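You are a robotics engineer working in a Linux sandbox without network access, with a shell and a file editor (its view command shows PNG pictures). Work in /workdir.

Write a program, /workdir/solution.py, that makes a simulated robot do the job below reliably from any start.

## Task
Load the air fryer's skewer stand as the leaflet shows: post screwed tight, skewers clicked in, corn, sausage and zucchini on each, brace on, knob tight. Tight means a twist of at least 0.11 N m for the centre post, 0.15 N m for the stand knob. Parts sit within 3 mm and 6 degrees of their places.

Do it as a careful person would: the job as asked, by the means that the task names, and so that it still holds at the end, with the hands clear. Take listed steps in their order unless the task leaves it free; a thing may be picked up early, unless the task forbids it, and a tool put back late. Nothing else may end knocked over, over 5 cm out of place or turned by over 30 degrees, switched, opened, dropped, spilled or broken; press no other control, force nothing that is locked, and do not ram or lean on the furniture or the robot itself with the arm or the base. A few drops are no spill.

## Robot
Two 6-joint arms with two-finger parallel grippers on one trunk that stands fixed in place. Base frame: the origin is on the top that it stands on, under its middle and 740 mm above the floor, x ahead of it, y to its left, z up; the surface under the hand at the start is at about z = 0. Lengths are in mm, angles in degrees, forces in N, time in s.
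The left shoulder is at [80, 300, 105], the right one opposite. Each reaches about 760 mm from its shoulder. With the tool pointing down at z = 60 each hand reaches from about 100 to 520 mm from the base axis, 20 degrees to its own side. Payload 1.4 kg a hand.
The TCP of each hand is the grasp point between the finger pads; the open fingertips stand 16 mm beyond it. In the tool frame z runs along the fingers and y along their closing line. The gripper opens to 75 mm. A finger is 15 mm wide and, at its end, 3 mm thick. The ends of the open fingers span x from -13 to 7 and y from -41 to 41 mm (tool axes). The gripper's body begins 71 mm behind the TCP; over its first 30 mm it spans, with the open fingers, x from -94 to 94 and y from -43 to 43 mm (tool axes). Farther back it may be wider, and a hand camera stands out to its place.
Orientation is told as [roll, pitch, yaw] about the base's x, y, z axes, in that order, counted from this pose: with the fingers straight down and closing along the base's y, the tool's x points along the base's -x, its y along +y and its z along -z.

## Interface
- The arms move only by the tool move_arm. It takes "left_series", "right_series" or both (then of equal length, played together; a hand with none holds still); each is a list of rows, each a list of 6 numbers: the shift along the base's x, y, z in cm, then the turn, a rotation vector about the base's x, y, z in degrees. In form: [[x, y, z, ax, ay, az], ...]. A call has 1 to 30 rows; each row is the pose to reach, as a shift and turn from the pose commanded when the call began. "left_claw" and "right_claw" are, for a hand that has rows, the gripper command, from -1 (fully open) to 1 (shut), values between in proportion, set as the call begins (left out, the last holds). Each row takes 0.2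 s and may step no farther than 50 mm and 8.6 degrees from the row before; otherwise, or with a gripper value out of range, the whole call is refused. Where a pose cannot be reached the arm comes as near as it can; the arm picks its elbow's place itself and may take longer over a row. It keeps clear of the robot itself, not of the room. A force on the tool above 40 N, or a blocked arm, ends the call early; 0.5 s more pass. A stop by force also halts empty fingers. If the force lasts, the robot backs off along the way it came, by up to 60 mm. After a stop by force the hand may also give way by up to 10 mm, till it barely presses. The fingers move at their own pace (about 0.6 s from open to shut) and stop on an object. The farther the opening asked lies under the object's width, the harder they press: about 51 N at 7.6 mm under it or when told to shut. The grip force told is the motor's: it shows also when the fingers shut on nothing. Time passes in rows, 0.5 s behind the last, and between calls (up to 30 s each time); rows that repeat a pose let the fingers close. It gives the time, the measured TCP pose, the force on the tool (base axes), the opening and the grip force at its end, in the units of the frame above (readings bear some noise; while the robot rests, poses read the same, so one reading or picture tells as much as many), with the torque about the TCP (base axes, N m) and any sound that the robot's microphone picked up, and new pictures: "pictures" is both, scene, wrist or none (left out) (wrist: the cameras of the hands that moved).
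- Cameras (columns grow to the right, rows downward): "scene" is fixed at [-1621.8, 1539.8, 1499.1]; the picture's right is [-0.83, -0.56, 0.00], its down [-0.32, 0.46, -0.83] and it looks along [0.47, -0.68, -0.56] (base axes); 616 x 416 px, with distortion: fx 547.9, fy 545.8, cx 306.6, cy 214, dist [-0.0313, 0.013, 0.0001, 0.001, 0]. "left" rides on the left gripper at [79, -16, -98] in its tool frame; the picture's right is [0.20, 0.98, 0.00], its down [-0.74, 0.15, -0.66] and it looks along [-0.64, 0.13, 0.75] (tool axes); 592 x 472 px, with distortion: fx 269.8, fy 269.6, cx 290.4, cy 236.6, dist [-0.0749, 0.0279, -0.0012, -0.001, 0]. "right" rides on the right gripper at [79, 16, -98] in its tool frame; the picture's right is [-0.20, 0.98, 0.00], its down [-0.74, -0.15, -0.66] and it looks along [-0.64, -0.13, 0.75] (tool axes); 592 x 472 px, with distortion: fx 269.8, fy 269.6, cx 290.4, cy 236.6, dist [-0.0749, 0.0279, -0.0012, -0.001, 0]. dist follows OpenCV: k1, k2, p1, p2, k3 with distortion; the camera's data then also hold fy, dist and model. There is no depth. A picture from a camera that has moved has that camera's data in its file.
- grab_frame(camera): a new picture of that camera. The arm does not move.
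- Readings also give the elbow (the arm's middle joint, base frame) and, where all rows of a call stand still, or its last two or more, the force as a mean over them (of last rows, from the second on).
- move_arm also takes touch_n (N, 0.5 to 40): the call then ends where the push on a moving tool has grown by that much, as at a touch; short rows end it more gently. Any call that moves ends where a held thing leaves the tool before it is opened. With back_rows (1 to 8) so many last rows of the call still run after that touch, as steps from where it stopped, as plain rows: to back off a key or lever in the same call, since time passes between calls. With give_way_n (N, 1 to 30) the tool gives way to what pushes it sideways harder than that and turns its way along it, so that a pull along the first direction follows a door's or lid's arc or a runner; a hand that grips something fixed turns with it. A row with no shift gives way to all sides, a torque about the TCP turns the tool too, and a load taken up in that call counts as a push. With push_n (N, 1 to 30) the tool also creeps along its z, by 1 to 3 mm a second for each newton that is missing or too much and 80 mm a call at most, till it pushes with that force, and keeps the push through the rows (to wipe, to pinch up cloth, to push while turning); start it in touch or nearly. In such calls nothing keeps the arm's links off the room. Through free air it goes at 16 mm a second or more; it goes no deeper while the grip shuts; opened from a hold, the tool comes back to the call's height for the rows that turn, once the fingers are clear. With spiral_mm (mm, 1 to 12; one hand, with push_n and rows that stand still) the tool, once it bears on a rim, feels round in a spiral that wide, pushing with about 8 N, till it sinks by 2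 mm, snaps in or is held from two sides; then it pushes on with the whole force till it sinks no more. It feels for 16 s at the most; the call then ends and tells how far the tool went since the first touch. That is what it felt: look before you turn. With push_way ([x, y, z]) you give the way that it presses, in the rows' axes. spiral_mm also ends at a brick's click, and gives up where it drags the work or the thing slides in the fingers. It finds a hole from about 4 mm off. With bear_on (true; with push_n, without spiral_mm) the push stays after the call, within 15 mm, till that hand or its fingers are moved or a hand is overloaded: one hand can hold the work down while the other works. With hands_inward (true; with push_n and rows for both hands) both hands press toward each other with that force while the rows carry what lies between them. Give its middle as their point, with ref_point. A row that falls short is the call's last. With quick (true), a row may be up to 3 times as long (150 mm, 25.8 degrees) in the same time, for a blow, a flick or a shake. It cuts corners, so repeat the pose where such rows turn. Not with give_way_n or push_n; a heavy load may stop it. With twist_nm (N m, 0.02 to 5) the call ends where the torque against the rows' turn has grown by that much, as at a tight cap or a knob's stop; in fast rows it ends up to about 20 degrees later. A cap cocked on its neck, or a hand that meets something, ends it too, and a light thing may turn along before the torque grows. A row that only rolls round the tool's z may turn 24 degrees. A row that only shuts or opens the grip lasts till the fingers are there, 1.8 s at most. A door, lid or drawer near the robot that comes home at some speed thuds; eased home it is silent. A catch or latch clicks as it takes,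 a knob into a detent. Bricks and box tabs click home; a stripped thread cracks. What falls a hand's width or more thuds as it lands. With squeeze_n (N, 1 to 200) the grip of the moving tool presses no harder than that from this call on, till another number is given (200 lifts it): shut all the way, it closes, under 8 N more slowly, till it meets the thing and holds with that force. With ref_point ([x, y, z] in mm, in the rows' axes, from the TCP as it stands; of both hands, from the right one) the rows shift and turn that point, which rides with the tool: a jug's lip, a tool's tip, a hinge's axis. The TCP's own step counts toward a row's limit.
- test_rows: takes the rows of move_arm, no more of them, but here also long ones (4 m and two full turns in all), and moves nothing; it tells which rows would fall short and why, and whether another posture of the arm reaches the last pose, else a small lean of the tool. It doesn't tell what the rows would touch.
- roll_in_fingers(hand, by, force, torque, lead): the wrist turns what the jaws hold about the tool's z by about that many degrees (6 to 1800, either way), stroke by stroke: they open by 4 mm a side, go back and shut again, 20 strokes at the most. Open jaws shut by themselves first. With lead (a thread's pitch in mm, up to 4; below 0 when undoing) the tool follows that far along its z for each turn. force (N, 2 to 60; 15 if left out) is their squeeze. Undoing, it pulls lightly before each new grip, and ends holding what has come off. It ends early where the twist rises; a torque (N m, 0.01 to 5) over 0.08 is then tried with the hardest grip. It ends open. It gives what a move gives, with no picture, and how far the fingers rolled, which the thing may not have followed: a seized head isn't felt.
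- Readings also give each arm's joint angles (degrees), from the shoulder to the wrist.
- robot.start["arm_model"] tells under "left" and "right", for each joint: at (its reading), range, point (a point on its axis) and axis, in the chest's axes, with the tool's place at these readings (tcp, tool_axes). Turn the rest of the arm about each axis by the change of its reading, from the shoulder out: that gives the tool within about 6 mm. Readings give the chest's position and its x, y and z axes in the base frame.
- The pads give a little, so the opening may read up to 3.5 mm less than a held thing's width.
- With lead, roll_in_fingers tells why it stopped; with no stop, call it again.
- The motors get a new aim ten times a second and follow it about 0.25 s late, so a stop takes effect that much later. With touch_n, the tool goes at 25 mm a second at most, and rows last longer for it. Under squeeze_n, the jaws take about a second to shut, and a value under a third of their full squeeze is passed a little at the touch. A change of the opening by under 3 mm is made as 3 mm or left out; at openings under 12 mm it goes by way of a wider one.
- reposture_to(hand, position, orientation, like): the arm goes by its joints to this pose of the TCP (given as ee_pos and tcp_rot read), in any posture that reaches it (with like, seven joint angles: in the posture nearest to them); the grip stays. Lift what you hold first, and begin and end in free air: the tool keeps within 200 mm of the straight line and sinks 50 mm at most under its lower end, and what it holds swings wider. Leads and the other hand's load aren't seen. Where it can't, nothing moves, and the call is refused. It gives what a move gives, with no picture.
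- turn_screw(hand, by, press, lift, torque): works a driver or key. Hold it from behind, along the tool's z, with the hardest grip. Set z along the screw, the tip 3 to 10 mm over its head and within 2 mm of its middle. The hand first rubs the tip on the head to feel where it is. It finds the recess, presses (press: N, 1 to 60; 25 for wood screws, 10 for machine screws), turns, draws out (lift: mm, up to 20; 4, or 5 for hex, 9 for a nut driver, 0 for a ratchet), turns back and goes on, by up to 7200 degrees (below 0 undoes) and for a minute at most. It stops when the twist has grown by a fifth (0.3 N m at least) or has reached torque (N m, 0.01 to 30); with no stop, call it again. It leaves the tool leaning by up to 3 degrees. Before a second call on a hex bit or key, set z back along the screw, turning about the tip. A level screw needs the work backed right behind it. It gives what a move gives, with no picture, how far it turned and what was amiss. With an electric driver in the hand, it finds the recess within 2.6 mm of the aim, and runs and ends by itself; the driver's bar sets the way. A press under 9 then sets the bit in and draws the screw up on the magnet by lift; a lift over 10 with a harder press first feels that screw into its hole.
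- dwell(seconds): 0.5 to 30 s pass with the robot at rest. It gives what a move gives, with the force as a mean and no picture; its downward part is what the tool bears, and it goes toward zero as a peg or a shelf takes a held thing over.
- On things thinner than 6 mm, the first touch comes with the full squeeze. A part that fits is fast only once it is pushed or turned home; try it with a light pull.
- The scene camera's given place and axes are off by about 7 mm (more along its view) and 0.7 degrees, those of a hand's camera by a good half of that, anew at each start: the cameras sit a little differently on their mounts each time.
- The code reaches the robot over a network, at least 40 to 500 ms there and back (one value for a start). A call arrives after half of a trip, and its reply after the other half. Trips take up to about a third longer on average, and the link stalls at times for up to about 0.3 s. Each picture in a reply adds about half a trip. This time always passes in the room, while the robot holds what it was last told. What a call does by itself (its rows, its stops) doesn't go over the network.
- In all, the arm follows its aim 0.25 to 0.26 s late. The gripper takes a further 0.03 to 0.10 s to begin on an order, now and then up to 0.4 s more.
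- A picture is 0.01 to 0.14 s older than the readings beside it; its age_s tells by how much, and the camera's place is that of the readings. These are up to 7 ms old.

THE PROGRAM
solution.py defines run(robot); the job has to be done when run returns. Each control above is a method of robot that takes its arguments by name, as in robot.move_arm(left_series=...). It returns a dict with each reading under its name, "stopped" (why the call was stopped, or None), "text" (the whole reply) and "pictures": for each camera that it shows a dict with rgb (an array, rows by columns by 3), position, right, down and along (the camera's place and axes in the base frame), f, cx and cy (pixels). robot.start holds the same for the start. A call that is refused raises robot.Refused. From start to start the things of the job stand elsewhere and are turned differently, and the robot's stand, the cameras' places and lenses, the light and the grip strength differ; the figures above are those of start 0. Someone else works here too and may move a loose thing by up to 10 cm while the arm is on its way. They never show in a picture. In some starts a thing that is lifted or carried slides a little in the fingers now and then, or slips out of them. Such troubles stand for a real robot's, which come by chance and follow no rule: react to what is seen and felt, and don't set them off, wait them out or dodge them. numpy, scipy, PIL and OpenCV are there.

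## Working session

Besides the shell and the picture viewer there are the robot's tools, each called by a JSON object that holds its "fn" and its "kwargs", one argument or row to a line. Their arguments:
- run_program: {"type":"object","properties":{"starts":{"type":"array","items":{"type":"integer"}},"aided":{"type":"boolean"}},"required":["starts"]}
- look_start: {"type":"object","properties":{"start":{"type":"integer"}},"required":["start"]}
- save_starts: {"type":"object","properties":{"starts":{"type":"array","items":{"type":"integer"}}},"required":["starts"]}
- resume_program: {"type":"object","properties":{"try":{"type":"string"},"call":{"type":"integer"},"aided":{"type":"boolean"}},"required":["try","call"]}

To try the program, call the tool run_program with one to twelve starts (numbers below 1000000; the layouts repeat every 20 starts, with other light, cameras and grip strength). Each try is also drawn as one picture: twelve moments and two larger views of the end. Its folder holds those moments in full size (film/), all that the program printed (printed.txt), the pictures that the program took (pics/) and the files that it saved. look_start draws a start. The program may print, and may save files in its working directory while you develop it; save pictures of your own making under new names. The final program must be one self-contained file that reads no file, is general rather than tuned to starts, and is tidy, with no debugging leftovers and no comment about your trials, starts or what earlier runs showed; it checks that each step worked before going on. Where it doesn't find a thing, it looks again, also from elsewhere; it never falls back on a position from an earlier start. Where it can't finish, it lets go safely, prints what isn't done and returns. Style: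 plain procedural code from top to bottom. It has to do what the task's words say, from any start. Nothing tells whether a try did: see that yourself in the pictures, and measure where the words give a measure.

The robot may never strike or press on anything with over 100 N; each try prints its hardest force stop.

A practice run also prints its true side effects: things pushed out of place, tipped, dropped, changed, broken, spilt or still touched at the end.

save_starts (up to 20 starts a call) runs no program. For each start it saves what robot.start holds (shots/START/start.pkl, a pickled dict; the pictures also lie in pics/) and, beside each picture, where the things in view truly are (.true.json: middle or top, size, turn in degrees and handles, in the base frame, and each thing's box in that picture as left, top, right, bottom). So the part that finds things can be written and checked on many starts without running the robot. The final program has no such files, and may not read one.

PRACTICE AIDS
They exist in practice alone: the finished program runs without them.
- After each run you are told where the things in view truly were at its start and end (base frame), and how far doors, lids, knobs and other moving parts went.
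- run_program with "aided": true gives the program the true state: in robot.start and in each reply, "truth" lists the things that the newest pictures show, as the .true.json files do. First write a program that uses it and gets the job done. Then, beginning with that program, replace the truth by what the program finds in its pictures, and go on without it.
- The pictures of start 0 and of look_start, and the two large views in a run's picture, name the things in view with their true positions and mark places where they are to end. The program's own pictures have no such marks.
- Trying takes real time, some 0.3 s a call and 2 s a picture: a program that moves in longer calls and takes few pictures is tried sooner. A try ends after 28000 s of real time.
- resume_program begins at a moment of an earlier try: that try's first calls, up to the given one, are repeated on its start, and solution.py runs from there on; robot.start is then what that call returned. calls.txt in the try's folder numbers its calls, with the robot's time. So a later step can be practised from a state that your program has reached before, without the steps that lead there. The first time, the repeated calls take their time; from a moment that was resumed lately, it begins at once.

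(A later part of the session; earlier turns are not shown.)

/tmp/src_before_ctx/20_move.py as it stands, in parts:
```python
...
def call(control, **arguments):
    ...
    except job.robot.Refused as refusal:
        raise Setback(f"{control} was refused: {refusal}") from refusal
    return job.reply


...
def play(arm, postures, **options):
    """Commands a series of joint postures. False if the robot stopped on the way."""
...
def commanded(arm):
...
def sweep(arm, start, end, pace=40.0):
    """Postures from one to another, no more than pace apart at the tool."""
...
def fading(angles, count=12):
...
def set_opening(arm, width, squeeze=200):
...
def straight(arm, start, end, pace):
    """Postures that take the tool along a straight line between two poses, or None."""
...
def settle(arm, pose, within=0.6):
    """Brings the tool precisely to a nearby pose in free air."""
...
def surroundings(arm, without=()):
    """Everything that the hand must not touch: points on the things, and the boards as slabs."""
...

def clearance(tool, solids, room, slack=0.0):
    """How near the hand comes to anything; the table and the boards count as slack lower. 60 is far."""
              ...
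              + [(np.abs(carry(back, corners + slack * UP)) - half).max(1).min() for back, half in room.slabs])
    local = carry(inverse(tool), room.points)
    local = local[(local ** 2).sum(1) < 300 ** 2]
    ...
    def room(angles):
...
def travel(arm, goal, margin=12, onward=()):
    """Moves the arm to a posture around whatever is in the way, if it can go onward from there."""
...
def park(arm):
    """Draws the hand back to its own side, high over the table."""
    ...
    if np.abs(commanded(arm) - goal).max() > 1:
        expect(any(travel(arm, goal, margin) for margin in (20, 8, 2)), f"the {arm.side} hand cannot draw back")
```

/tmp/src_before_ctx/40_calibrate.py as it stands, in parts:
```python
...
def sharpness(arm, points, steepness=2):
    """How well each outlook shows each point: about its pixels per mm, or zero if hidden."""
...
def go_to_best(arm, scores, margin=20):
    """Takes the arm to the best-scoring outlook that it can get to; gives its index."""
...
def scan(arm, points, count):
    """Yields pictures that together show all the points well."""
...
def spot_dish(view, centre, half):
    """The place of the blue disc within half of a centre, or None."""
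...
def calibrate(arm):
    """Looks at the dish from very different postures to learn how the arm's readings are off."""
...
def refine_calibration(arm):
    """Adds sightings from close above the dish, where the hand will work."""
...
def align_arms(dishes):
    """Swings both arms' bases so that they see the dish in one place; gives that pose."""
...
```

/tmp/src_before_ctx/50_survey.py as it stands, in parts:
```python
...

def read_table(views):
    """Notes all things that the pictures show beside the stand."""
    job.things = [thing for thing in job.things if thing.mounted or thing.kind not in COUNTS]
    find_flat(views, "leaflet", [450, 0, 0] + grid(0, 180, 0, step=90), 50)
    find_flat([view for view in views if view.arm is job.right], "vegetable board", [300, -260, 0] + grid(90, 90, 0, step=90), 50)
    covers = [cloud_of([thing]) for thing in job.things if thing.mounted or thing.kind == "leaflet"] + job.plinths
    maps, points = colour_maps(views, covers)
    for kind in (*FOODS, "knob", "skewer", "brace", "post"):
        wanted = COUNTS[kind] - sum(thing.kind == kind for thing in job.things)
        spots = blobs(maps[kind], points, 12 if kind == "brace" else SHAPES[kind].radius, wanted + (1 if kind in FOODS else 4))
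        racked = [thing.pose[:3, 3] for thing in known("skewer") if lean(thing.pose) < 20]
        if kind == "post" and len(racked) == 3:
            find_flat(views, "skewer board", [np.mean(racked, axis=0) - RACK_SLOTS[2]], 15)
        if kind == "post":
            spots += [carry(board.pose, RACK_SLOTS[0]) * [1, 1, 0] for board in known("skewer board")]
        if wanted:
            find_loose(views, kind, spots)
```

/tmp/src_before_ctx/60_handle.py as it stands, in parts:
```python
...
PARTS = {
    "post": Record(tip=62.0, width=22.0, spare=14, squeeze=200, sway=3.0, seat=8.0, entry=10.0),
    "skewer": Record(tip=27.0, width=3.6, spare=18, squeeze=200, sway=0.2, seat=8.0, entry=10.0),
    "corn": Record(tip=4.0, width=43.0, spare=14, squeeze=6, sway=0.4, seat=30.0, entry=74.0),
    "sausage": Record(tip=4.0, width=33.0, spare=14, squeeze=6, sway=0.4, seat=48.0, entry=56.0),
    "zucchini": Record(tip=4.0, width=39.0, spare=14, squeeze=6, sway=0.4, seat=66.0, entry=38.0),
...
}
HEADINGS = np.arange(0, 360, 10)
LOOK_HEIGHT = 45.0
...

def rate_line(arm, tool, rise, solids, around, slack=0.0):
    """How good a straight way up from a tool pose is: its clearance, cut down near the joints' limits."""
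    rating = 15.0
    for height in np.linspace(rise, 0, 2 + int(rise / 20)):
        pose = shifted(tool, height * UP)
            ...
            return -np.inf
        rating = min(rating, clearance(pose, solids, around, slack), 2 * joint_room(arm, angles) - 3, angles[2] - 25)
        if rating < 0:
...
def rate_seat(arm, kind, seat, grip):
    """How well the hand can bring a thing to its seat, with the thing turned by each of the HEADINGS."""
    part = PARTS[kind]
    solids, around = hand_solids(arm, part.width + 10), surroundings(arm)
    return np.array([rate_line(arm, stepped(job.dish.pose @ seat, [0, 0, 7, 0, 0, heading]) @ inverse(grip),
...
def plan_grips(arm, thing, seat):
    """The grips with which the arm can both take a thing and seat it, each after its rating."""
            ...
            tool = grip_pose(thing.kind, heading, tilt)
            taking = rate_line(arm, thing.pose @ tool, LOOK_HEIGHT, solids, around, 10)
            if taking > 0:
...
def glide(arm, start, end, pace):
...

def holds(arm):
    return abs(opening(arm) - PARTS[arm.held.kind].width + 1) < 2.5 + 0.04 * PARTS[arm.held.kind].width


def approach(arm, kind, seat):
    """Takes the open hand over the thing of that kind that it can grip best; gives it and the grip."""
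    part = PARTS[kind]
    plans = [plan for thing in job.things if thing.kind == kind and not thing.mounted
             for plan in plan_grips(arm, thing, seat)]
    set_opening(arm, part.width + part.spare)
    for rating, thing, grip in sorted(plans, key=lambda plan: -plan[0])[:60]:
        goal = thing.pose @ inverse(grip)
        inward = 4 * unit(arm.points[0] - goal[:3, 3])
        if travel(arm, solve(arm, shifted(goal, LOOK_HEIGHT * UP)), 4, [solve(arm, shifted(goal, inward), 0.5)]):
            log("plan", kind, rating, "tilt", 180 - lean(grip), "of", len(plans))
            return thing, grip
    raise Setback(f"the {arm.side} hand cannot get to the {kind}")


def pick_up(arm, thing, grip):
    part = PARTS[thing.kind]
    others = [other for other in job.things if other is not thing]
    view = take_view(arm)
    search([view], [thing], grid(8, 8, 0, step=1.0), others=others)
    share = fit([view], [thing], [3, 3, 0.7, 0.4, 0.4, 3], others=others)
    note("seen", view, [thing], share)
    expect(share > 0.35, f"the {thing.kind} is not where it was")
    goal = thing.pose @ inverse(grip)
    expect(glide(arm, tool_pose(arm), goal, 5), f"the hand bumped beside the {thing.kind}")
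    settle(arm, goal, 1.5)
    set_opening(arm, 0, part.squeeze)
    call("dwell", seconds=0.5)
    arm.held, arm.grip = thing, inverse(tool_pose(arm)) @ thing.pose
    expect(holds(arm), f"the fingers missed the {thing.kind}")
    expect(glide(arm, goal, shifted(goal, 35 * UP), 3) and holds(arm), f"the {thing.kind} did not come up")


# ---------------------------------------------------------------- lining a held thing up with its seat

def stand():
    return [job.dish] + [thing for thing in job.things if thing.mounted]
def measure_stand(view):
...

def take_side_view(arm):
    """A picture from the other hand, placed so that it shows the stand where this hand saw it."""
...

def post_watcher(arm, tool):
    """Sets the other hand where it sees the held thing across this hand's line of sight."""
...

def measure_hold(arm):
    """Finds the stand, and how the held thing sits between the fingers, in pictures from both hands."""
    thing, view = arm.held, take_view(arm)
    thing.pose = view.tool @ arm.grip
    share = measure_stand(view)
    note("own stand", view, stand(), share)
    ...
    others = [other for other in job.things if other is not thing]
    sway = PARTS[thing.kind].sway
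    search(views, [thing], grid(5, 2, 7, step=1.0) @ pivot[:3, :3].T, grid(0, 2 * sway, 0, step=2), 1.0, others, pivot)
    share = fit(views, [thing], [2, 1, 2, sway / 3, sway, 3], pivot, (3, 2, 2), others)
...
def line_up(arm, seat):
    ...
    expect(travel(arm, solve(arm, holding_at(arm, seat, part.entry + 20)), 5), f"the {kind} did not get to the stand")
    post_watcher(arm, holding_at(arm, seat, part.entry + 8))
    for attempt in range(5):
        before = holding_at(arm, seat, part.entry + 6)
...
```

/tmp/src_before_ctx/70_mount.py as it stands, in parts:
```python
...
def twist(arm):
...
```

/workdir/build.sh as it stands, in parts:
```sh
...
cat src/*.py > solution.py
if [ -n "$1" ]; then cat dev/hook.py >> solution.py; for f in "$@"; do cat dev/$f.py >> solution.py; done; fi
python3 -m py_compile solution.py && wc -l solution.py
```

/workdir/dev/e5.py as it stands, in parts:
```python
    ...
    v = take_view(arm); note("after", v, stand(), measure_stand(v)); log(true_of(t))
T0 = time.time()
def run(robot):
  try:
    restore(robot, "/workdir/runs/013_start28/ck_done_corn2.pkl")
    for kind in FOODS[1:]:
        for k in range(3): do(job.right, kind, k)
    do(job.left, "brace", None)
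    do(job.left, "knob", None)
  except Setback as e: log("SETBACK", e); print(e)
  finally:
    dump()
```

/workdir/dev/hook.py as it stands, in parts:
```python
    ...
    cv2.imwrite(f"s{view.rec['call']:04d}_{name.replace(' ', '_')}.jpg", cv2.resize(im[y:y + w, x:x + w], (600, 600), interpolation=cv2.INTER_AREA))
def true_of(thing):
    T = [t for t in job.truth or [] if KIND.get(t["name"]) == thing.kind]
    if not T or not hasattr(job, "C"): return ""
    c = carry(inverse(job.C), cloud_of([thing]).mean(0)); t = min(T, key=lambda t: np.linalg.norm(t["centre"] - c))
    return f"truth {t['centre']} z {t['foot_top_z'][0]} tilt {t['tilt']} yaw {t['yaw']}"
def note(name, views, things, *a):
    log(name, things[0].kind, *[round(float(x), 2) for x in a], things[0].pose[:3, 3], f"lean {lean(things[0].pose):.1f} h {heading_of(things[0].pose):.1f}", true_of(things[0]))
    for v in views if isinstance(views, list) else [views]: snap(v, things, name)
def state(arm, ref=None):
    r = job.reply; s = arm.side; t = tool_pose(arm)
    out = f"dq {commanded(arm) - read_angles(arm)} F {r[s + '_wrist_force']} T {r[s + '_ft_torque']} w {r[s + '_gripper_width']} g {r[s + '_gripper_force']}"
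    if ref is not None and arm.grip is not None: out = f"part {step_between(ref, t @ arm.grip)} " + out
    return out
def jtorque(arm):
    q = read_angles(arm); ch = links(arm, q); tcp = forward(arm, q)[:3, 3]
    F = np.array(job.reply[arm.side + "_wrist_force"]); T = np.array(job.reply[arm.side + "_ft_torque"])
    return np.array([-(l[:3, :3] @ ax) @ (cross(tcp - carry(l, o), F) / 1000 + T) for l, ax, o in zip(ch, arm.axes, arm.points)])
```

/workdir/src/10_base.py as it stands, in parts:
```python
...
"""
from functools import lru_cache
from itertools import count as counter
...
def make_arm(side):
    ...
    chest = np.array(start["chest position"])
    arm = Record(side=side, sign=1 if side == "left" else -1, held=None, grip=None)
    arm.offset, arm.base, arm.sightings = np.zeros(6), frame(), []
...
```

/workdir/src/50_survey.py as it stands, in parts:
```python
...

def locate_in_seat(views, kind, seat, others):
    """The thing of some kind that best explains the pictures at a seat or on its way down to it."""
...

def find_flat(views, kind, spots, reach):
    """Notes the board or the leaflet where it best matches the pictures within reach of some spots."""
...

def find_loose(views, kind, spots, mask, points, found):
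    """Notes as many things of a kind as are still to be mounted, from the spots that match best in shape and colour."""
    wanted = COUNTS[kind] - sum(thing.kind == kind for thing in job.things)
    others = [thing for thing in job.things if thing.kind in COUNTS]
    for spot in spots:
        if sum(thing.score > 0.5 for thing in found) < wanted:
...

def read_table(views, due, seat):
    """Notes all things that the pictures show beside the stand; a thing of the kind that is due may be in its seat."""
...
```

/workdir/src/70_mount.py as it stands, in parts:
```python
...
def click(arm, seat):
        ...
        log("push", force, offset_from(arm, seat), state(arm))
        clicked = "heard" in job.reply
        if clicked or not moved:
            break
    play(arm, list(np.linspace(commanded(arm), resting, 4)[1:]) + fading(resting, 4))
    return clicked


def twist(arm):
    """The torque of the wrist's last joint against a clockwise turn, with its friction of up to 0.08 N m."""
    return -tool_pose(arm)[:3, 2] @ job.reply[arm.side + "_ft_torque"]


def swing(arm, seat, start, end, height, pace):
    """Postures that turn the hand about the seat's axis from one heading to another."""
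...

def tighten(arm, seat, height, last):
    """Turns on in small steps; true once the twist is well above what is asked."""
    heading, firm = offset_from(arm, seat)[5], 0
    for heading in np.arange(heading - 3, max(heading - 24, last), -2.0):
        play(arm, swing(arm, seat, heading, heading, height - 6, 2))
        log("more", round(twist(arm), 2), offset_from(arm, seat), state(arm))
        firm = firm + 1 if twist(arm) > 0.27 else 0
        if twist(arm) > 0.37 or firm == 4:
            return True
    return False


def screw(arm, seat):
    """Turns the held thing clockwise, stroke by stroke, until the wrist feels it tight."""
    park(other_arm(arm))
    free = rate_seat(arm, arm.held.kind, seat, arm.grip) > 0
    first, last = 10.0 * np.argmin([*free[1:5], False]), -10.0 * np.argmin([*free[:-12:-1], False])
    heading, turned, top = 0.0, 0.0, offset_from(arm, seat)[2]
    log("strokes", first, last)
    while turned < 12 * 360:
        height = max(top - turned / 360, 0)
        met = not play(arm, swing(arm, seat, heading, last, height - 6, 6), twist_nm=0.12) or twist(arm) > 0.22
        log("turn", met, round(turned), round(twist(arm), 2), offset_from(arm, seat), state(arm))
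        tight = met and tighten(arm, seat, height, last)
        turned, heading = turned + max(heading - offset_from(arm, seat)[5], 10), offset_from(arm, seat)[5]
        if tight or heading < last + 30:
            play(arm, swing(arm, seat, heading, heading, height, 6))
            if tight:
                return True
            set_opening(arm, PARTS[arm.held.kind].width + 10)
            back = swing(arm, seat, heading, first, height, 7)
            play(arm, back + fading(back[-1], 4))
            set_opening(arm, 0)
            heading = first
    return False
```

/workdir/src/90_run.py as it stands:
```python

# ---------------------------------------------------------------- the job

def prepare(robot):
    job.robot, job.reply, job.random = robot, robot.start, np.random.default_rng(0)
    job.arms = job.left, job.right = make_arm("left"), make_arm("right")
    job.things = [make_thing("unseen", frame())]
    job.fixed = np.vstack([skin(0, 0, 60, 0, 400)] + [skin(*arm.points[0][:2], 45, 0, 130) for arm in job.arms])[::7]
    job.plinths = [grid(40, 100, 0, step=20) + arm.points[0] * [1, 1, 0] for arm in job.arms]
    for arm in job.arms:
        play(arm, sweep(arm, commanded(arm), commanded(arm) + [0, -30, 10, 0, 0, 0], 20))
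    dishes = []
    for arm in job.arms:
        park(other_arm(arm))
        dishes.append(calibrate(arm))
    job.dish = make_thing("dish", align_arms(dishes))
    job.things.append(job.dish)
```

```bash
cd /workdir && python3 - <<'E'
import sys; sys.path.insert(0,'dev')
from sub import *
# ---- base / move
sub('src/10_base.py','held=None, grip=None)','held=None, grip=None, source=None, sway=0.0)')
sub('src/20_move.py','''from refusal
    return job.reply''','''from refusal
    job.heard += str(job.reply.get("heard", ""))
    return job.reply''')
between('src/20_move.py','def clearance(','    local = carry(inverse(tool), room.points)','''def clearance(tool, solids, room, ease=1.0):
    """How near the hand comes to anything; gaps to the table and the boards count ease times. 60 is far."""
    corners = carry(tool, np.vstack([solid.corners for solid in solids]))
    gaps = [corners[:, 2].min()] + [(np.abs(carry(back, corners)) - half).max(1).min() for back, half in room.slabs]
    gap = min(60.0, ease * min(gaps))
''')
sub('src/20_move.py','''hand cannot draw back")
''','''hand cannot draw back")
    if arm.held is None and opening(arm) < FULL_OPENING - 3:
        set_opening(arm, FULL_OPENING)


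def rise(arm, height):
    """Takes the hand straight up by that much, or as far as it gets."""
    here = tool_pose(arm)
    for height in np.arange(height, 0, -8.0):
        postures = straight(arm, here, shifted(here, height * UP), 5)
        if postures is not None:
            play(arm, postures)
            break
''')
# ---- survey
between('src/50_survey.py','def locate_in_seat(','def find_flat(','')
sub('src/50_survey.py','def find_loose(views, kind, spots, mask, points, found):','def find_loose(views, kind, spots, mask, points):')
sub('src/50_survey.py','''    others = [thing for thing in job.things if thing.kind in COUNTS]
''','''    found, others = [], [thing for thing in job.things if thing.kind in COUNTS]
''')
between('src/50_survey.py','def read_table(',None,'''def read_table(views):
    """Notes the leaflet, the boards and all loose things that the pictures show."""
    find_flat(views, "leaflet", [450, 0, 0] + grid(0, 180, 0, step=90), 50)
    right_views = [view for view in views if view.arm is job.right]
    find_flat(right_views, "vegetable board", [300, -260, 0] + grid(90, 90, 0, step=90), 50)
    covers = [cloud_of([thing]) for thing in job.things if thing.kind in (*COUNTS, "leaflet")] + job.plinths
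    maps, points = colour_maps(views, covers)
    for kind in COUNTS:
        spots = blobs(maps[kind], points, 12 if kind == "brace" else SHAPES[kind].radius, 10)
        if kind == "post":
            spots = [carry(board.pose, RACK_SLOTS[0]) * [1, 1, 0] for board in known("skewer board")] + spots
        find_loose(views, kind, spots, maps[kind], points)
        racked = [thing.pose[:3, 3] for thing in known("skewer") if not lies(thing)]
        if kind == "skewer" and len(racked) == 3 and not known("skewer board"):
            find_flat(views, "skewer board", [np.mean(racked, axis=0) - RACK_SLOTS[2]], 15)


def survey():
    """Looks the table over with both hands, from above anything that may stand on it."""
    views = []
    for arm in job.arms[::-1]:
        park(other_arm(arm))
        views += scan(arm, grid(175, 250, 0, step=25) + job.dish.pose[:3, 3] * [0, 1, 0] + [290, arm.sign * 260, 15], 7)
    read_table(views)
    job.things = [thing for thing in job.things if thing.kind != "unseen"]
    note("survey", views, job.things)
''')
# ---- handle
sub('src/60_handle.py','''def rate_line(arm, tool, rise, solids, around, slack=0.0):''','''def rate_line(arm, tool, length, solids, around, ease=1.0):''')
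sub('src/60_handle.py','np.linspace(rise, 0, 2 + int(rise / 20))','np.linspace(length, 0, 2 + int(length / 20))')
sub('src/60_handle.py','clearance(pose, solids, around, slack)','clearance(pose, solids, around, ease)')
sub('src/60_handle.py','LOOK_HEIGHT, solids, around, 10)','LOOK_HEIGHT, solids, around, 3.5)')
sub('src/60_handle.py','solids, around = hand_solids(arm, part.width + 10), surroundings(arm)','''solids = hand_solids(arm, part.width + 10)
    around = surroundings(arm, [thing for thing in known(kind) if in_seat(thing, seat)])''')
sub('src/60_handle.py','def rate_line(','''def in_seat(thing, seat):
    step = step_between(job.dish.pose @ seat, thing.pose)
    return np.hypot(*step[:2]) < 5 and step[2] < PARTS[thing.kind].entry and lean(thing.pose) < 15


def rate_line(''')
between('src/60_handle.py','def holds(','# ---------------------------------------------------------------- lining','''def holds(arm):
    return arm.held is not None and opening(arm) > 1.3


def approach(kind, seat):
    """Takes an open hand over the thing of that kind that it can grip best; gives the arm, the thing and the grip."""
    part = PARTS[kind]
    things = [thing for thing in known(kind) if in_seat(thing, seat)] or known(kind)
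    expect(things, f"no {kind} is to be seen")
    for arm in job.arms[::-1] if kind in FOODS else job.arms:
        park(other_arm(arm))
        plans = [plan for thing in things for plan in plan_grips(arm, thing, seat)]
        set_opening(arm, part.width + part.spare)
        for rating, thing, grip in sorted(plans, key=lambda plan: -plan[0])[:60]:
            goal = thing.pose @ inverse(grip)
            inward = 4 * unit(arm.points[0] - goal[:3, 3])
            if travel(arm, solve(arm, shifted(goal, LOOK_HEIGHT * UP)), 4, [solve(arm, shifted(goal, inward), 0.5)]):
                log("plan", arm.side, kind, round(rating, 1), "tilt", round(180 - lean(grip)), "of", len(plans))
                return arm, thing, grip
    raise Setback(f"no hand can get to the {kind}")


def look_closely(arm, thing, seat):
    """Finds the thing under the hand afresh; tells whether it is still about as the grip was planned."""
    view, planned = take_view(arm), thing.pose
    others = [other for other in job.things if other is not thing]
    if in_seat(thing, seat):
        expect(measure_stand(view) > 0.4, "the stand is not where it was")
        seen = locate_in_seat(view, thing.kind, seat, others)
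    else:
        seen = locate([view], thing.kind, middle_of(thing)[:3, 3], 15, others)
    sway = 3 if lean(seen.pose) > 1 else 0.4
    share = fit([view], [seen], [3, 3, 1, sway, sway, 3], middle_of(seen), others=others)
    note("seen", view, [seen], share, seen.score)
    expect(share > 0.3 and seen.score > 0.25, f"the {thing.kind} is not where it was")
    alike = [stepped(seen.pose, [0, 0, 0, 0, 0, heading]) for heading in range(0, 360, 120 if thing.kind == "brace" else 1)]
    thing.pose = max(alike, key=lambda pose: np.trace(pose[:3, :3].T @ planned[:3, :3]))
    change = step_between(planned, thing.pose)
    return np.linalg.norm(change[:3]) < 10 and np.linalg.norm(change[3:]) < 6


def take_hold(kind, seat):
    """Grips a thing of that kind where it is; gives the arm."""
    part = PARTS[kind]
    for _ in range(3):
        arm, thing, grip = approach(kind, seat)
        if look_closely(arm, thing, seat):
            break
    goal = thing.pose @ inverse(grip)
    expect(glide(arm, tool_pose(arm), goal, 5), f"the hand bumped beside the {kind}")
    settle(arm, goal, 1.5)
    expect(np.linalg.norm(tool_pose(arm)[:3, 3] - goal[:3, 3]) < 6, f"the hand does not get down beside the {kind}")
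    set_opening(arm, 0, part.squeeze)
    call("dwell", seconds=0.5)
    log("gripped", state(arm))
    if abs(opening(arm) - part.width + 0.8) > 1.3 + 0.07 * part.width:
        set_opening(arm, part.width + part.spare)
        raise Setback(f"the fingers missed the {kind}")
    arm.held, arm.source = thing, tool_pose(arm)
    arm.grip, arm.sway = inverse(arm.source) @ thing.pose, 3.0 if lean(thing.pose) > 3 else part.sway
    return arm


def lift(arm, seat):
    height = 35.0
    if in_seat(arm.held, seat):
        height = PARTS[arm.held.kind].entry + 15 - offset_from(arm, seat)[2]
    expect(glide(arm, arm.source, shifted(arm.source, height * UP), 3) and holds(arm), f"the {arm.held.kind} did not come up")


def let_go(arm):
    """Opens the fingers and takes the hand straight up, over the top of the stand."""
    thing = arm.held
    thing.pose = tool_pose(arm) @ arm.grip
    set_opening(arm, PARTS[thing.kind].width + 10)
    arm.held = arm.grip = None
    rise(arm, max(132 - tool_pose(arm)[2, 3], 25))


def put_back(arm):
    """Sets the held thing down where it was taken from."""
    above = shifted(arm.source, max(125 - arm.source[2, 3], 35) * UP)
    if any(travel(arm, solve(arm, pose), 2) for pose in (shifted(arm.source, 35 * UP), above)):
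        glide(arm, tool_pose(arm), arm.source, 2)
    else:
        rise_by = cloud_of([make_thing(arm.held.kind, tool_pose(arm) @ arm.grip)])[:, 2].min()
        glide(arm, tool_pose(arm), shifted(tool_pose(arm), -rise_by * UP), 2)
    let_go(arm)


''')
sub('src/60_handle.py','''        rise_by = cloud_of([make_thing(arm.held.kind, tool_pose(arm) @ arm.grip)])[:, 2].min()
        glide(arm, tool_pose(arm), shifted(tool_pose(arm), -rise_by * UP), 2)''','''        height = cloud_of([make_thing(arm.held.kind, tool_pose(arm) @ arm.grip)])[:, 2].min()
        glide(arm, tool_pose(arm), shifted(tool_pose(arm), -height * UP), 2)''')
sub('src/60_handle.py','def take_side_view(','''def find_stand(arm):
    """Looks for the stand, which may have been moved."""
    for view in scan(arm, job.dish.pose[:3, 3] + grid(160, 160, 0, step=40), 5):
        place = spot_dish(view, job.dish.pose[:3, 3], 130)
        if place is not None:
            move_things(stand(), frame(place - job.dish.pose[:3, 3]))
            search([view], stand(), grid(8, 8, 0, step=2), grid(0, 0, 56, step=4), 2.0)
            if measure_stand(view) > 0.5:
                return
    raise Setback("the stand is not to be seen")


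def locate_in_seat(view, kind, seat, others):
    """The thing of some kind that best explains a picture at a seat or on its way down to it."""
    thing = make_thing(kind, job.dish.pose @ seat)
    shifts = np.arange(-5, PARTS[kind].entry + 2)[:, None, None] * UP + grid(1, 1, 0, step=1)
    thing.score = search([view], [thing], shifts.reshape(-1, 3), others=others)
    return thing


def take_side_view(''')
between('src/60_handle.py','def post_watcher(','def measure_hold(','''def watch(watcher, thing, sight, hands=()):
    """Sets a hand where it sees a thing at the stand across some line of sight, past the hands (pose and solids)."""
    points = cloud_of([thing])
    points = np.vstack([carry(job.dish.pose, ring(12) * 90 + 16 * UP), points[::len(points) // 24]])
    eyes, middle = watcher.cameras[:, :3, 3], points[12:].mean(0)
    sharp = sharpness(watcher, points, 0)
    for tool, solids in hands:
        sharp *= ~behind_hand(eyes, points, tool, solids)
    for other in stand():
        sharp *= ~behind_thing(eyes, points, other)
    across = np.linalg.norm(np.cross(unit(middle - eyes), unit(sight)), axis=1)
    steep = np.clip(2 * unit(eyes - job.dish.pose[:3, 3])[:, 2], 0, 1)
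    go_to_best(watcher, sharp[:, 12:].mean(1) * (sharp[:, :12] > 0).mean(1) * across * steep ** 2, 35)


''')
sub('src/60_handle.py','''    thing, view = arm.held, take_view(arm)
''','''    thing, view = arm.held, take_view(arm)
    expect(holds(arm), f"the {thing.kind} slipped out of the fingers")
''')
sub('src/60_handle.py','    sway = PARTS[thing.kind].sway\n','    sway = arm.sway\n')
sub('src/60_handle.py','''    post_watcher(arm, holding_at(arm, seat, part.entry + 8))
''','''    tool = holding_at(arm, seat, part.entry + 8)
    held, hand = make_thing(kind, tool @ arm.grip), (tool, hand_solids(arm, opening(arm)))
    watch(other_arm(arm), held, (middle_of(held) - tool @ arm.mount)[:3, 3], [hand])
''')
# ---- mount
sub('src/70_mount.py','''        clicked = "heard" in job.reply
        if clicked or not moved:
            break
''','''        if "snap" in job.heard or not moved:
            break
''')
sub('src/70_mount.py','    return clicked\n','    return "snap" in job.heard\n')
between('src/70_mount.py','def twist(','def swing(','''def twist(arm):
    """The torque against a clockwise turn; the joints' friction adds up to 0.16 N m to it."""
    return job.reply[arm.side + "_ft_torque"][2]


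''')
between('src/70_mount.py','def tighten(',None,'''def tighten(arm, seat, height, last):
    """Turns on in small steps; true once the twist stays well above what is asked."""
    heading, twists = offset_from(arm, seat)[5], [0.0]
    for heading in np.arange(heading - 3, max(heading - 28, last), -2.0):
        play(arm, swing(arm, seat, heading, heading, height - 6, 2))
        twists.append(twist(arm))
        log("more", round(twist(arm), 2), offset_from(arm, seat), state(arm))
        if min(twists[-2:]) > 0.35 or min(twists[-5:]) > 0.28:
            return True
    return False


def screw(arm, seat):
    """Turns the held thing clockwise, stroke by stroke, until the wrist feels it tight."""
    park(other_arm(arm))
    free = rate_seat(arm, arm.held.kind, seat, arm.grip) > 0
    first = 10.0 * np.argmin([*free[1:10], False])
    last = max(-10.0 * np.argmin([*free[:-15:-1], False]), first - 160)
    expect(first - last > 30, f"there is no room to turn the {arm.held.kind}")
    heading, turned, top = 0.0, 0.0, offset_from(arm, seat)[2]
    log("strokes", first, last)
    while turned < 9 * 360:
        height = max(top - turned / 360, 0)
        met = not play(arm, swing(arm, seat, heading, last, height - 6, 6), twist_nm=0.12) or twist(arm) > 0.24
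        log("turn", met, round(turned), round(twist(arm), 2), offset_from(arm, seat), state(arm))
        tight = met and tighten(arm, seat, height, last)
        turned, heading = turned + max(heading - offset_from(arm, seat)[5], 10), offset_from(arm, seat)[5]
        if tight or heading < last + 30:
            play(arm, swing(arm, seat, heading, heading, height, 6))
            if tight:
                return True
            set_opening(arm, PARTS[arm.held.kind].width + 10)
            back = swing(arm, seat, heading, first, height, 7)
            play(arm, back + fading(back[-1], 4))
            set_opening(arm, 0)
            expect(holds(arm), f"the {arm.held.kind} is not between the fingers")
            heading = first
    return False


def fasten(arm, seat):
    """Brings the entered thing home in the way that it needs; tells whether that was felt or heard."""
    if arm.held.kind == "skewer":
        return click(arm, seat)
    if arm.held.kind in ("post", "knob"):
        return screw(arm, seat)
    lower(arm, seat, PARTS[arm.held.kind].entry - 9, 6, 3)
    log("down", offset_from(arm, seat), state(arm))
    return lower(arm, seat, 6, -5, 1.5) < 6


def inspect(view, kind, seat):
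    """Notes a thing of that kind if a picture shows one in the seat; gives its height over the seat."""
    expect(measure_stand(view) > 0.4, "the stand is not where it was")
    job.things = [thing for thing in job.things if thing not in known(kind) or not in_seat(thing, seat)]
    thing = locate_in_seat(view, kind, seat, job.things)
    share = fit([view], [thing], [1, 1, 2, 0.5, 0.5, 1], others=job.things)
    note("inspect", view, [thing], share, thing.score, step_between(job.dish.pose @ seat, thing.pose)[2])
    if share < 0.3 or thing.score < 0.25:
        return np.inf
    job.things.append(thing)
    return step_between(job.dish.pose @ seat, thing.pose)[2]


def note_mounted(kind, seat):
    for thing in known(kind):
        if in_seat(thing, seat):
            thing.mounted, thing.pose = True, job.dish.pose @ seat


def mount(kind, seat):
    """Takes a thing of that kind, or goes on with the one in hand, and fixes it in its seat."""
    job.heard, entered = "", False
    arm = next((arm for arm in job.arms if arm.held), None)
    if arm is None:
        arm = take_hold(kind, seat)
        entered = kind in FASTENED and in_seat(arm.held, seat)
        if not entered:
            lift(arm, seat)
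    if entered:
        seat = stepped(seat, [0, 0, 0, 0, 0, offset_from(arm, seat)[5]])
    else:
        seat = line_up(arm, seat)
        expect(enter(arm, seat) and holds(arm), f"the {kind} did not go in")
    thing = arm.held
    try:
        fast = fasten(arm, seat)
    finally:
        let_go(arm)
        job.things.remove(thing)
    expect(inspect(take_view(arm), kind, seat) < 3.5 and fast, f"the {kind} is not home")
    note_mounted(kind, seat)
''')
sub('src/60_handle.py','HEADINGS =','FASTENED = ("post", "skewer", "knob")\nHEADINGS =')
open('src/90_run.py','w').write('''

# ---------------------------------------------------------------- the job

def wake(robot):
    job.robot, job.reply, job.heard, job.random = robot, robot.start, "", np.random.default_rng(0)
    job.arms = job.left, job.right = make_arm("left"), make_arm("right")
    job.things = [make_thing("unseen", frame())]
    job.fixed = np.vstack([skin(0, 0, 60, 0, 400)] + [skin(*arm.points[0][:2], 45, 0, 130) for arm in job.arms])[::7]
    job.plinths = [grid(40, 100, 0, step=20) + arm.points[0] * [1, 1, 0] for arm in job.arms]
    for arm in job.arms:
        play(arm, sweep(arm, commanded(arm), commanded(arm) + [0, -30, 10, 0, 0, 0], 20))


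def prepare():
    """Calibrates both arms on the dish and finds all things on the table."""
    job.things, dishes = [make_thing("unseen", frame())], []
    for arm in job.arms:
        park(other_arm(arm))
        dishes.append(calibrate(arm))
    job.dish = make_thing("dish", align_arms(dishes))
    job.things.append(job.dish)
    survey()
    before, dishes = [arm.base for arm in job.arms], []
    for arm in job.arms:
        park(other_arm(arm))
        dishes.append(refine_calibration(arm))
    job.dish.pose = align_arms(dishes)


def recover(kind, seat, attempt):
    """Draws the hands out of the work and looks afresh; tells whether the seat turns out to be filled."""
    call("dwell", seconds=2)
    for arm in job.arms:
        if arm.held and not holds(arm):
            let_go(arm)
        rise(arm, 140 - tool_pose(arm)[2, 3] + (35 if arm.held else 0))
        if arm.held and attempt % 3 == 2:
            put_back(arm)
        arm.sway = 5.0
    for arm in job.arms:
        park(arm)
    free = job.right if job.left.held else job.left
    if other_arm(free).held:
        find_stand(free)
        return False
    job.things = [make_thing("unseen", frame())] + [thing for thing in job.things
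                                                    if thing.mounted or thing.kind not in (*COUNTS, "unseen")]
    find_stand(free)
    watch(free, make_thing(kind, job.dish.pose @ seat), UP)
    filled = inspect(take_view(free), kind, seat) < 3.5 and kind not in FASTENED
    if filled:
        note_mounted(kind, seat)
    survey()
    return filled


def carry_out(kind, seat):
    """Mounts one thing, looking afresh and trying again after each setback."""
    for attempt in range(ATTEMPTS):
        try:
            if not (attempt and recover(kind, seat, attempt)):
                mount(kind, seat)
            return
        except Setback as setback:
            print(f"{kind}: {setback}")
    raise Setback(f"the {kind} could not be mounted")


def stand_back():
    """Sets down whatever is held and takes both hands clear."""
    for arm in job.arms:
        with suppress(Setback):
            if arm.held:
                put_back(arm) if holds(arm) else let_go(arm)
            rise(arm, 140 - tool_pose(arm)[2, 3])
            park(arm)


def run(robot):
    steps = [("post", np.zeros(3))] + [(kind, spoke) for kind in ("skewer", *FOODS) for spoke in SPOKES]
    steps += [("brace", np.zeros(3)), ("knob", np.zeros(3))]
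    try:
        wake(robot)
        prepare()
        while steps:
            kind, place = steps[0]
            carry_out(kind, frame(place + PARTS[kind].seat * UP))
            steps.pop(0)
        print("The skewer stand is loaded.")
    except Setback as setback:
        print(f"Stopped: {setback}. Not mounted: {', '.join(kind for kind, _ in steps)}.")
    stand_back()
''')
sub('src/90_run.py','def wake(','ATTEMPTS = 7\n\n\ndef wake(')
sub('src/10_base.py','from functools','from contextlib import suppress\nfrom functools')
E
python3 -m pyflakes --version 2>/dev/null; ./build.sh
```

```text
1698 solution.py
```

```bash
cd /workdir && df -h /workdir | tail -1; du -sh runs/015_start28 runs/015_start28/* | sort -h | tail -5; python3 - <<'E'
import sys; sys.path.insert(0,'dev')
from sub import *
between('src/50_survey.py','def survey(',None,'''def forget_loose():
    job.things = [thing for thing in job.things if thing.mounted or thing.kind not in (*COUNTS, "unseen")]


def survey():
    """Looks the table over with both hands, from above anything that may stand on it; gives the pictures."""
    views = []
    for arm in job.arms[::-1]:
        park(other_arm(arm))
        views += scan(arm, grid(175, 250, 0, step=25) + [290, job.dish.pose[1, 3] + arm.sign * 260, 15], 7)
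    job.things = [thing for thing in job.things if thing.kind != "unseen"]
    read_table(views)
    return views
''')
sub('src/50_survey.py','''        if kind == "skewer" and len(racked) == 3 and not known("skewer board"):
            find_flat(views, "skewer board", [np.mean(racked, axis=0) - RACK_SLOTS[2]], 15)
''','''        if kind == "skewer" and len(racked) == 3:
            find_flat(views, "skewer board", [np.mean(racked, axis=0) - RACK_SLOTS[2]], 15)
    note("survey", views, job.things)
''')
sub('src/90_run.py','''    survey()
    before, dishes = [arm.base for arm in job.arms], []
''','''    views, dishes = survey(), []
''')
sub('src/90_run.py','''    job.dish.pose = align_arms(dishes)
''','''    job.dish.pose = align_arms(dishes)
    for view in views:
        place_view(view)
    forget_loose()
    read_table(views)
''')
sub('src/90_run.py','''    job.things = [make_thing("unseen", frame())] + [thing for thing in job.things
                                                    if thing.mounted or thing.kind not in (*COUNTS, "unseen")]
''','''    forget_loose()
    job.things.append(make_thing("unseen", frame()))
''')
between('dev/hook.py','def true_of(','def state(','''def true_of(thing):
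    T = [t for t in job.truth or [] if KIND.get(t["name"]) == thing.kind]
    if not T or not hasattr(job, "C"): return ""
    c = carry(inverse(job.C), cloud_of([thing]).mean(0)); t = min(T, key=lambda t: np.linalg.norm(t["centre"] - c))
    return f"| true {carry(job.C, t['centre']).round()} z {t['foot_top_z'][0]} tilt {t['tilt']} yaw {t['yaw']}"
def set_C():
    D = [t for v in VIEWS for t in v["truth"] or [] if t["name"] == "drip dish"]
    if D:
        d = D[-1]; C = frame([0, 0, 0], turn([0, 0, (heading_of(job.dish.pose) - d["yaw"] - 90 + 60) % 120 - 60]))
        C[:2, 3] = job.dish.pose[:2, 3] - (C[:3, :3] @ d["centre"])[:2]; job.C = C
def note(name, views, things, *a):
    if name == "survey":
        set_C(); job.truth = [t for v in views for t in v.truth or []]
        for t in things:
            if not t.mounted: log("  SURVEY", t.kind, round(float(t.score), 2), t.pose[:3, 3], f"lean {lean(t.pose):.0f}", true_of(t))
        return
    log(name, things[0].kind, *[round(float(x), 2) for x in a], things[0].pose[:3, 3], f"lean {lean(things[0].pose):.1f} h {heading_of(things[0].pose):.1f}", true_of(things[0]))
    for v in views if isinstance(views, list) else [views]: snap(v, things, name)
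''')
open('dev/f1.py','w').write('''
T0 = time.time()
_mount, _recover, _run, _print = mount, recover, run, print
def print(*a): _print(f"[{job.reply['clock']:.0f} c{NC[0]}]", *a); log("PRINT", *a)
def mount(kind, seat):
    checkpoint(f"{NC[0]:04d}_mount_{kind}"); log("real", round(time.time() - T0)); _mount(kind, seat)
def recover(kind, seat, attempt):
    job.pending = (kind, seat, attempt); checkpoint(f"{NC[0]:04d}_recover_{kind}"); return _recover(kind, seat, attempt)
def run(robot):
    try: _run(robot)
    finally: dump(); log("real", round(time.time() - T0))
''')
E
grep -n "def checkpoint" -A3 dev/hook.py; ls -la runs/015_start28/ck* | head -3; ./build.sh f1
```

```text
/dev/vda        252G  2.8G   79G   4% /
143M	runs/015_start28
69:def checkpoint(name):
70-    st = {k: v for k, v in vars(job).items() if k not in ("robot",)}
71-    pickle.dump((st, job.robot.start, NC[0]), open(f"ck_{name}.pkl", "wb")); log("CHECKPOINT", name, "call", NC[0])
72-def restore(robot, path):
-rw-r--r-- 1 agent agent 3116131 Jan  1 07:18 runs/015_start28/ck_done_braceNone.pkl
-rw-r--r-- 1 agent agent 3116133 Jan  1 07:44 runs/015_start28/ck_done_knobNone.pkl
-rw-r--r-- 1 agent agent 3116114 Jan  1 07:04 runs/015_start28/ck_done_sausage0.pkl
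1829 solution.py
```

```bash
cd /workdir && cat > dev/p1.py <<'E'
exec(open('/workdir/dev/lib.py').read())
def log(*a): pass
PARK=np.array([-35.0, -25, 95, 80, 90, 0])
def tool_pose(arm): return true_pose(arm,PARK)
def opening(arm): return 75
for s in map(int,sys.argv[1:]):
    V=load(RUNS[s]);T=truths(V);S=[v for v in V if v.tag=='scan']
    job.plinths = [grid(40, 100, 0, step=20) + arm.points[0] * [1, 1, 0] for arm in job.arms]
    job.fixed = np.vstack([skin(0, 0, 60, 0, 400)] + [skin(*arm.points[0][:2], 45, 0, 130) for arm in job.arms])[::7]
    f=f'/tmp/things{s}.pkl'
    if os.path.exists(f): job.things=pickle.load(open(f,'rb'));job.dish=job.things[0];NUMBERS=counter(10**6)
    else: read_table(S);pickle.dump(job.things,open(f,'wb'))
    steps = [("post", np.zeros(3))] + [(kind, spoke) for kind in ("skewer", *FOODS) for spoke in SPOKES]+[("brace", np.zeros(3)), ("knob", np.zeros(3))]
    out=[];t0=time.time()
    for kind,place in steps:
        seat=frame(place+PARTS[kind].seat*UP)
        for arm in job.arms[::-1] if kind in FOODS else job.arms:
            plans=[p for t in known(kind) for p in plan_grips(arm,t,seat)]
            if plans: break
            out.append('!'+arm.side)
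        if plans: r,t,g=max(plans,key=lambda p:p[0]);out.append(f'{kind[:2]}{r:.0f}/{180-lean(g):.0f}'+(f'(L{lean(t.pose):.0f})' if lean(t.pose)>5 else ''))
        else: t=known(kind)[0];out.append('NONE '+kind+str(t.pose[:3,3].round()))
        t.mounted=True;t.pose=job.dish.pose@seat
    print(s,round(time.time()-t0),*out,flush=True)
E
export OMP_NUM_THREADS=1; (timeout 570 python3 dev/p1.py 2 3 4 5 6 7 8 9 10 > /tmp/o1 2>&1 & timeout 570 python3 dev/p1.py 11 12 13 14 15 16 17 18 19 > /tmp/o2 2>&1; wait); cat /tmp/o1 /tmp/o2
```

```text
2 36 po14/20 sk13/20 sk13/20 sk14/20 co14/10 co14/10 co13/10 sa12/10 sa12/0 sa12/0 zu12/10 zu12/10 zu12/10 br10/20 kn7/40(L32)
3 35 po15/10 sk15/10 sk13/0 sk15/10 co13/20 co13/20 co14/10 sa11/10 sa11/10 sa11/10 zu11/10 zu12/10 zu12/10 br13/10 kn3/40(L28)
4 32 po15/10 sk15/10 sk13/0 sk15/10 co14/20(L16) co13/20 co14/10 sa10/20 sa11/10 sa12/10 zu11/20 zu12/10 zu8/10 br11/20 kn10/20
5 26 po15/10 sk15/10 sk14/0 sk15/10 co7/20 co8/50 co13/20 sa9/30 sa10/20 sa11/10 zu10/30 zu10/20 zu9/10(L20) br13/10(L10) kn8/10(L24)
6 36 po14/20 sk13/20 sk14/20 sk14/20 co15/10(L12) co14/10 co14/10 sa12/0 sa12/0 sa8/20(L24) zu12/10 zu12/0 zu10/10(L20) br12/20 kn9/30
7 34 po15/10 sk15/10 sk14/0 sk15/10 co13/20 co13/20 co14/10 sa10/20 sa10/20 sa10/10(L20) zu11/20 zu11/20 zu9/10 br11/20 kn10/20
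8 37 po15/10 sk15/10 sk13/20 sk15/10 co14/10 co14/10 co13/10 sa12/10 sa11/10 sa12/0 zu12/10 zu12/10 zu12/10 br13/10 kn10/20
9 33 po15/10 sk15/10 sk13/20 sk15/10 co13/20 co13/20 co13/10 sa11/20 sa11/10 sa8/10(L24) zu11/20 zu12/10 zu9/10(L20) br12/10 kn6/50(L24)
10 33 po15/10 sk15/10 sk13/20 sk15/10 co13/20 co13/20 co14/10 sa11/20 sa11/20 sa11/10 zu11/20 zu11/20 zu12/10 br11/10 kn12/10
11 37 po15/10 sk15/10 sk13/20 sk15/10 co14/10 co13/10 co11/30(L16) sa12/10 sa12/10 sa11/10 zu12/10 zu12/10 zu12/0 br13/10 kn11/10
12 26 po15/10 sk15/10 sk14/0 sk15/10 co13/20 co12/20 co14/10 sa11/20 sa11/20 sa11/10 zu11/20 zu11/20 zu9/20(L28) br12/10 kn12/10
13 33 po15/10 sk15/10 sk13/20 sk15/10 co13/20 co14/10 co14/10 sa12/10 sa11/10 sa8/10(L20) zu12/10 zu12/10 zu10/20(L28) br8/20 kn10/20
14 29 po15/10 sk15/10 sk13/20 sk15/10 co14/20 co13/20 co13/10 sa11/20 sa10/10 sa11/10 zu11/20 zu11/10 zu12/10 br9/20 kn10/20
15 43 po15/10 sk15/10 sk14/20 sk15/10 co14/10 co14/10 co13/10 sa12/0 sa12/0 sa11/20 zu12/10 zu12/10 zu12/10 br13/10(L9) kn7/20
16 38 po14/20 sk15/10 sk14/20 sk15/10 co15/10 co15/10 co14/10 sa12/10 sa11/10 sa11/10(L16) zu12/10 zu12/10 zu8/10 br10/20 kn7/20
17 29 po15/10 sk15/10 sk14/10 sk15/10 co11/20 co11/20 co13/10 sa10/20 sa11/20 sa12/10 zu11/20 zu11/20 zu12/10 br13/10 kn12/10
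18 29 po15/10 sk15/10 sk14/0 sk15/10 co13/20 co13/20 co12/10(L20) sa10/20 sa11/20 sa3/20 zu11/20 zu11/20 zu10/10(L24) br12/10(L5) kn12/10
19 28 po15/10 sk15/10 sk13/20 sk15/10 co14/20 co13/20 co10/30(L16) sa11/20 sa11/10 sa11/10 zu11/20 zu12/10 zu12/10 br11/20 kn10/20
```

```bash
cd /workdir && cat > dev/f2.py <<'E'
N = dict(line=0, fast=0)
_line_up, _fasten = line_up, fasten
def line_up(arm, seat):
    N["line"] += 1
    expect(N["line"] > 2, "INJECTED line-up")
    return _line_up(arm, seat)
def fasten(arm, seat):
    N["fast"] += 1
    return N["fast"] > 1 and _fasten(arm, seat)
def _run(robot):
    try:
        wake(robot); prepare()
        carry_out("skewer", frame(SPOKES[0] + 8 * UP))
        tilted = [t for t in job.things if t.kind in FOODS and lean(t.pose) > 5][:2]
        for t, z in zip(tilted, (30, 48)):
            PARTS[t.kind].entry = 104 - z
            hidden = [o for o in known(t.kind) if o is not t]
            for o in hidden: o.kind = [k for k in FOODS if k != t.kind][0]
            carry_out(t.kind, frame(SPOKES[0] + z * UP))
            for o in hidden: o.kind = t.kind
    except Setback as e: print("END", e)
    stand_back()
E
./build.sh f1 f2
```

```text
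1851 solution.py
```

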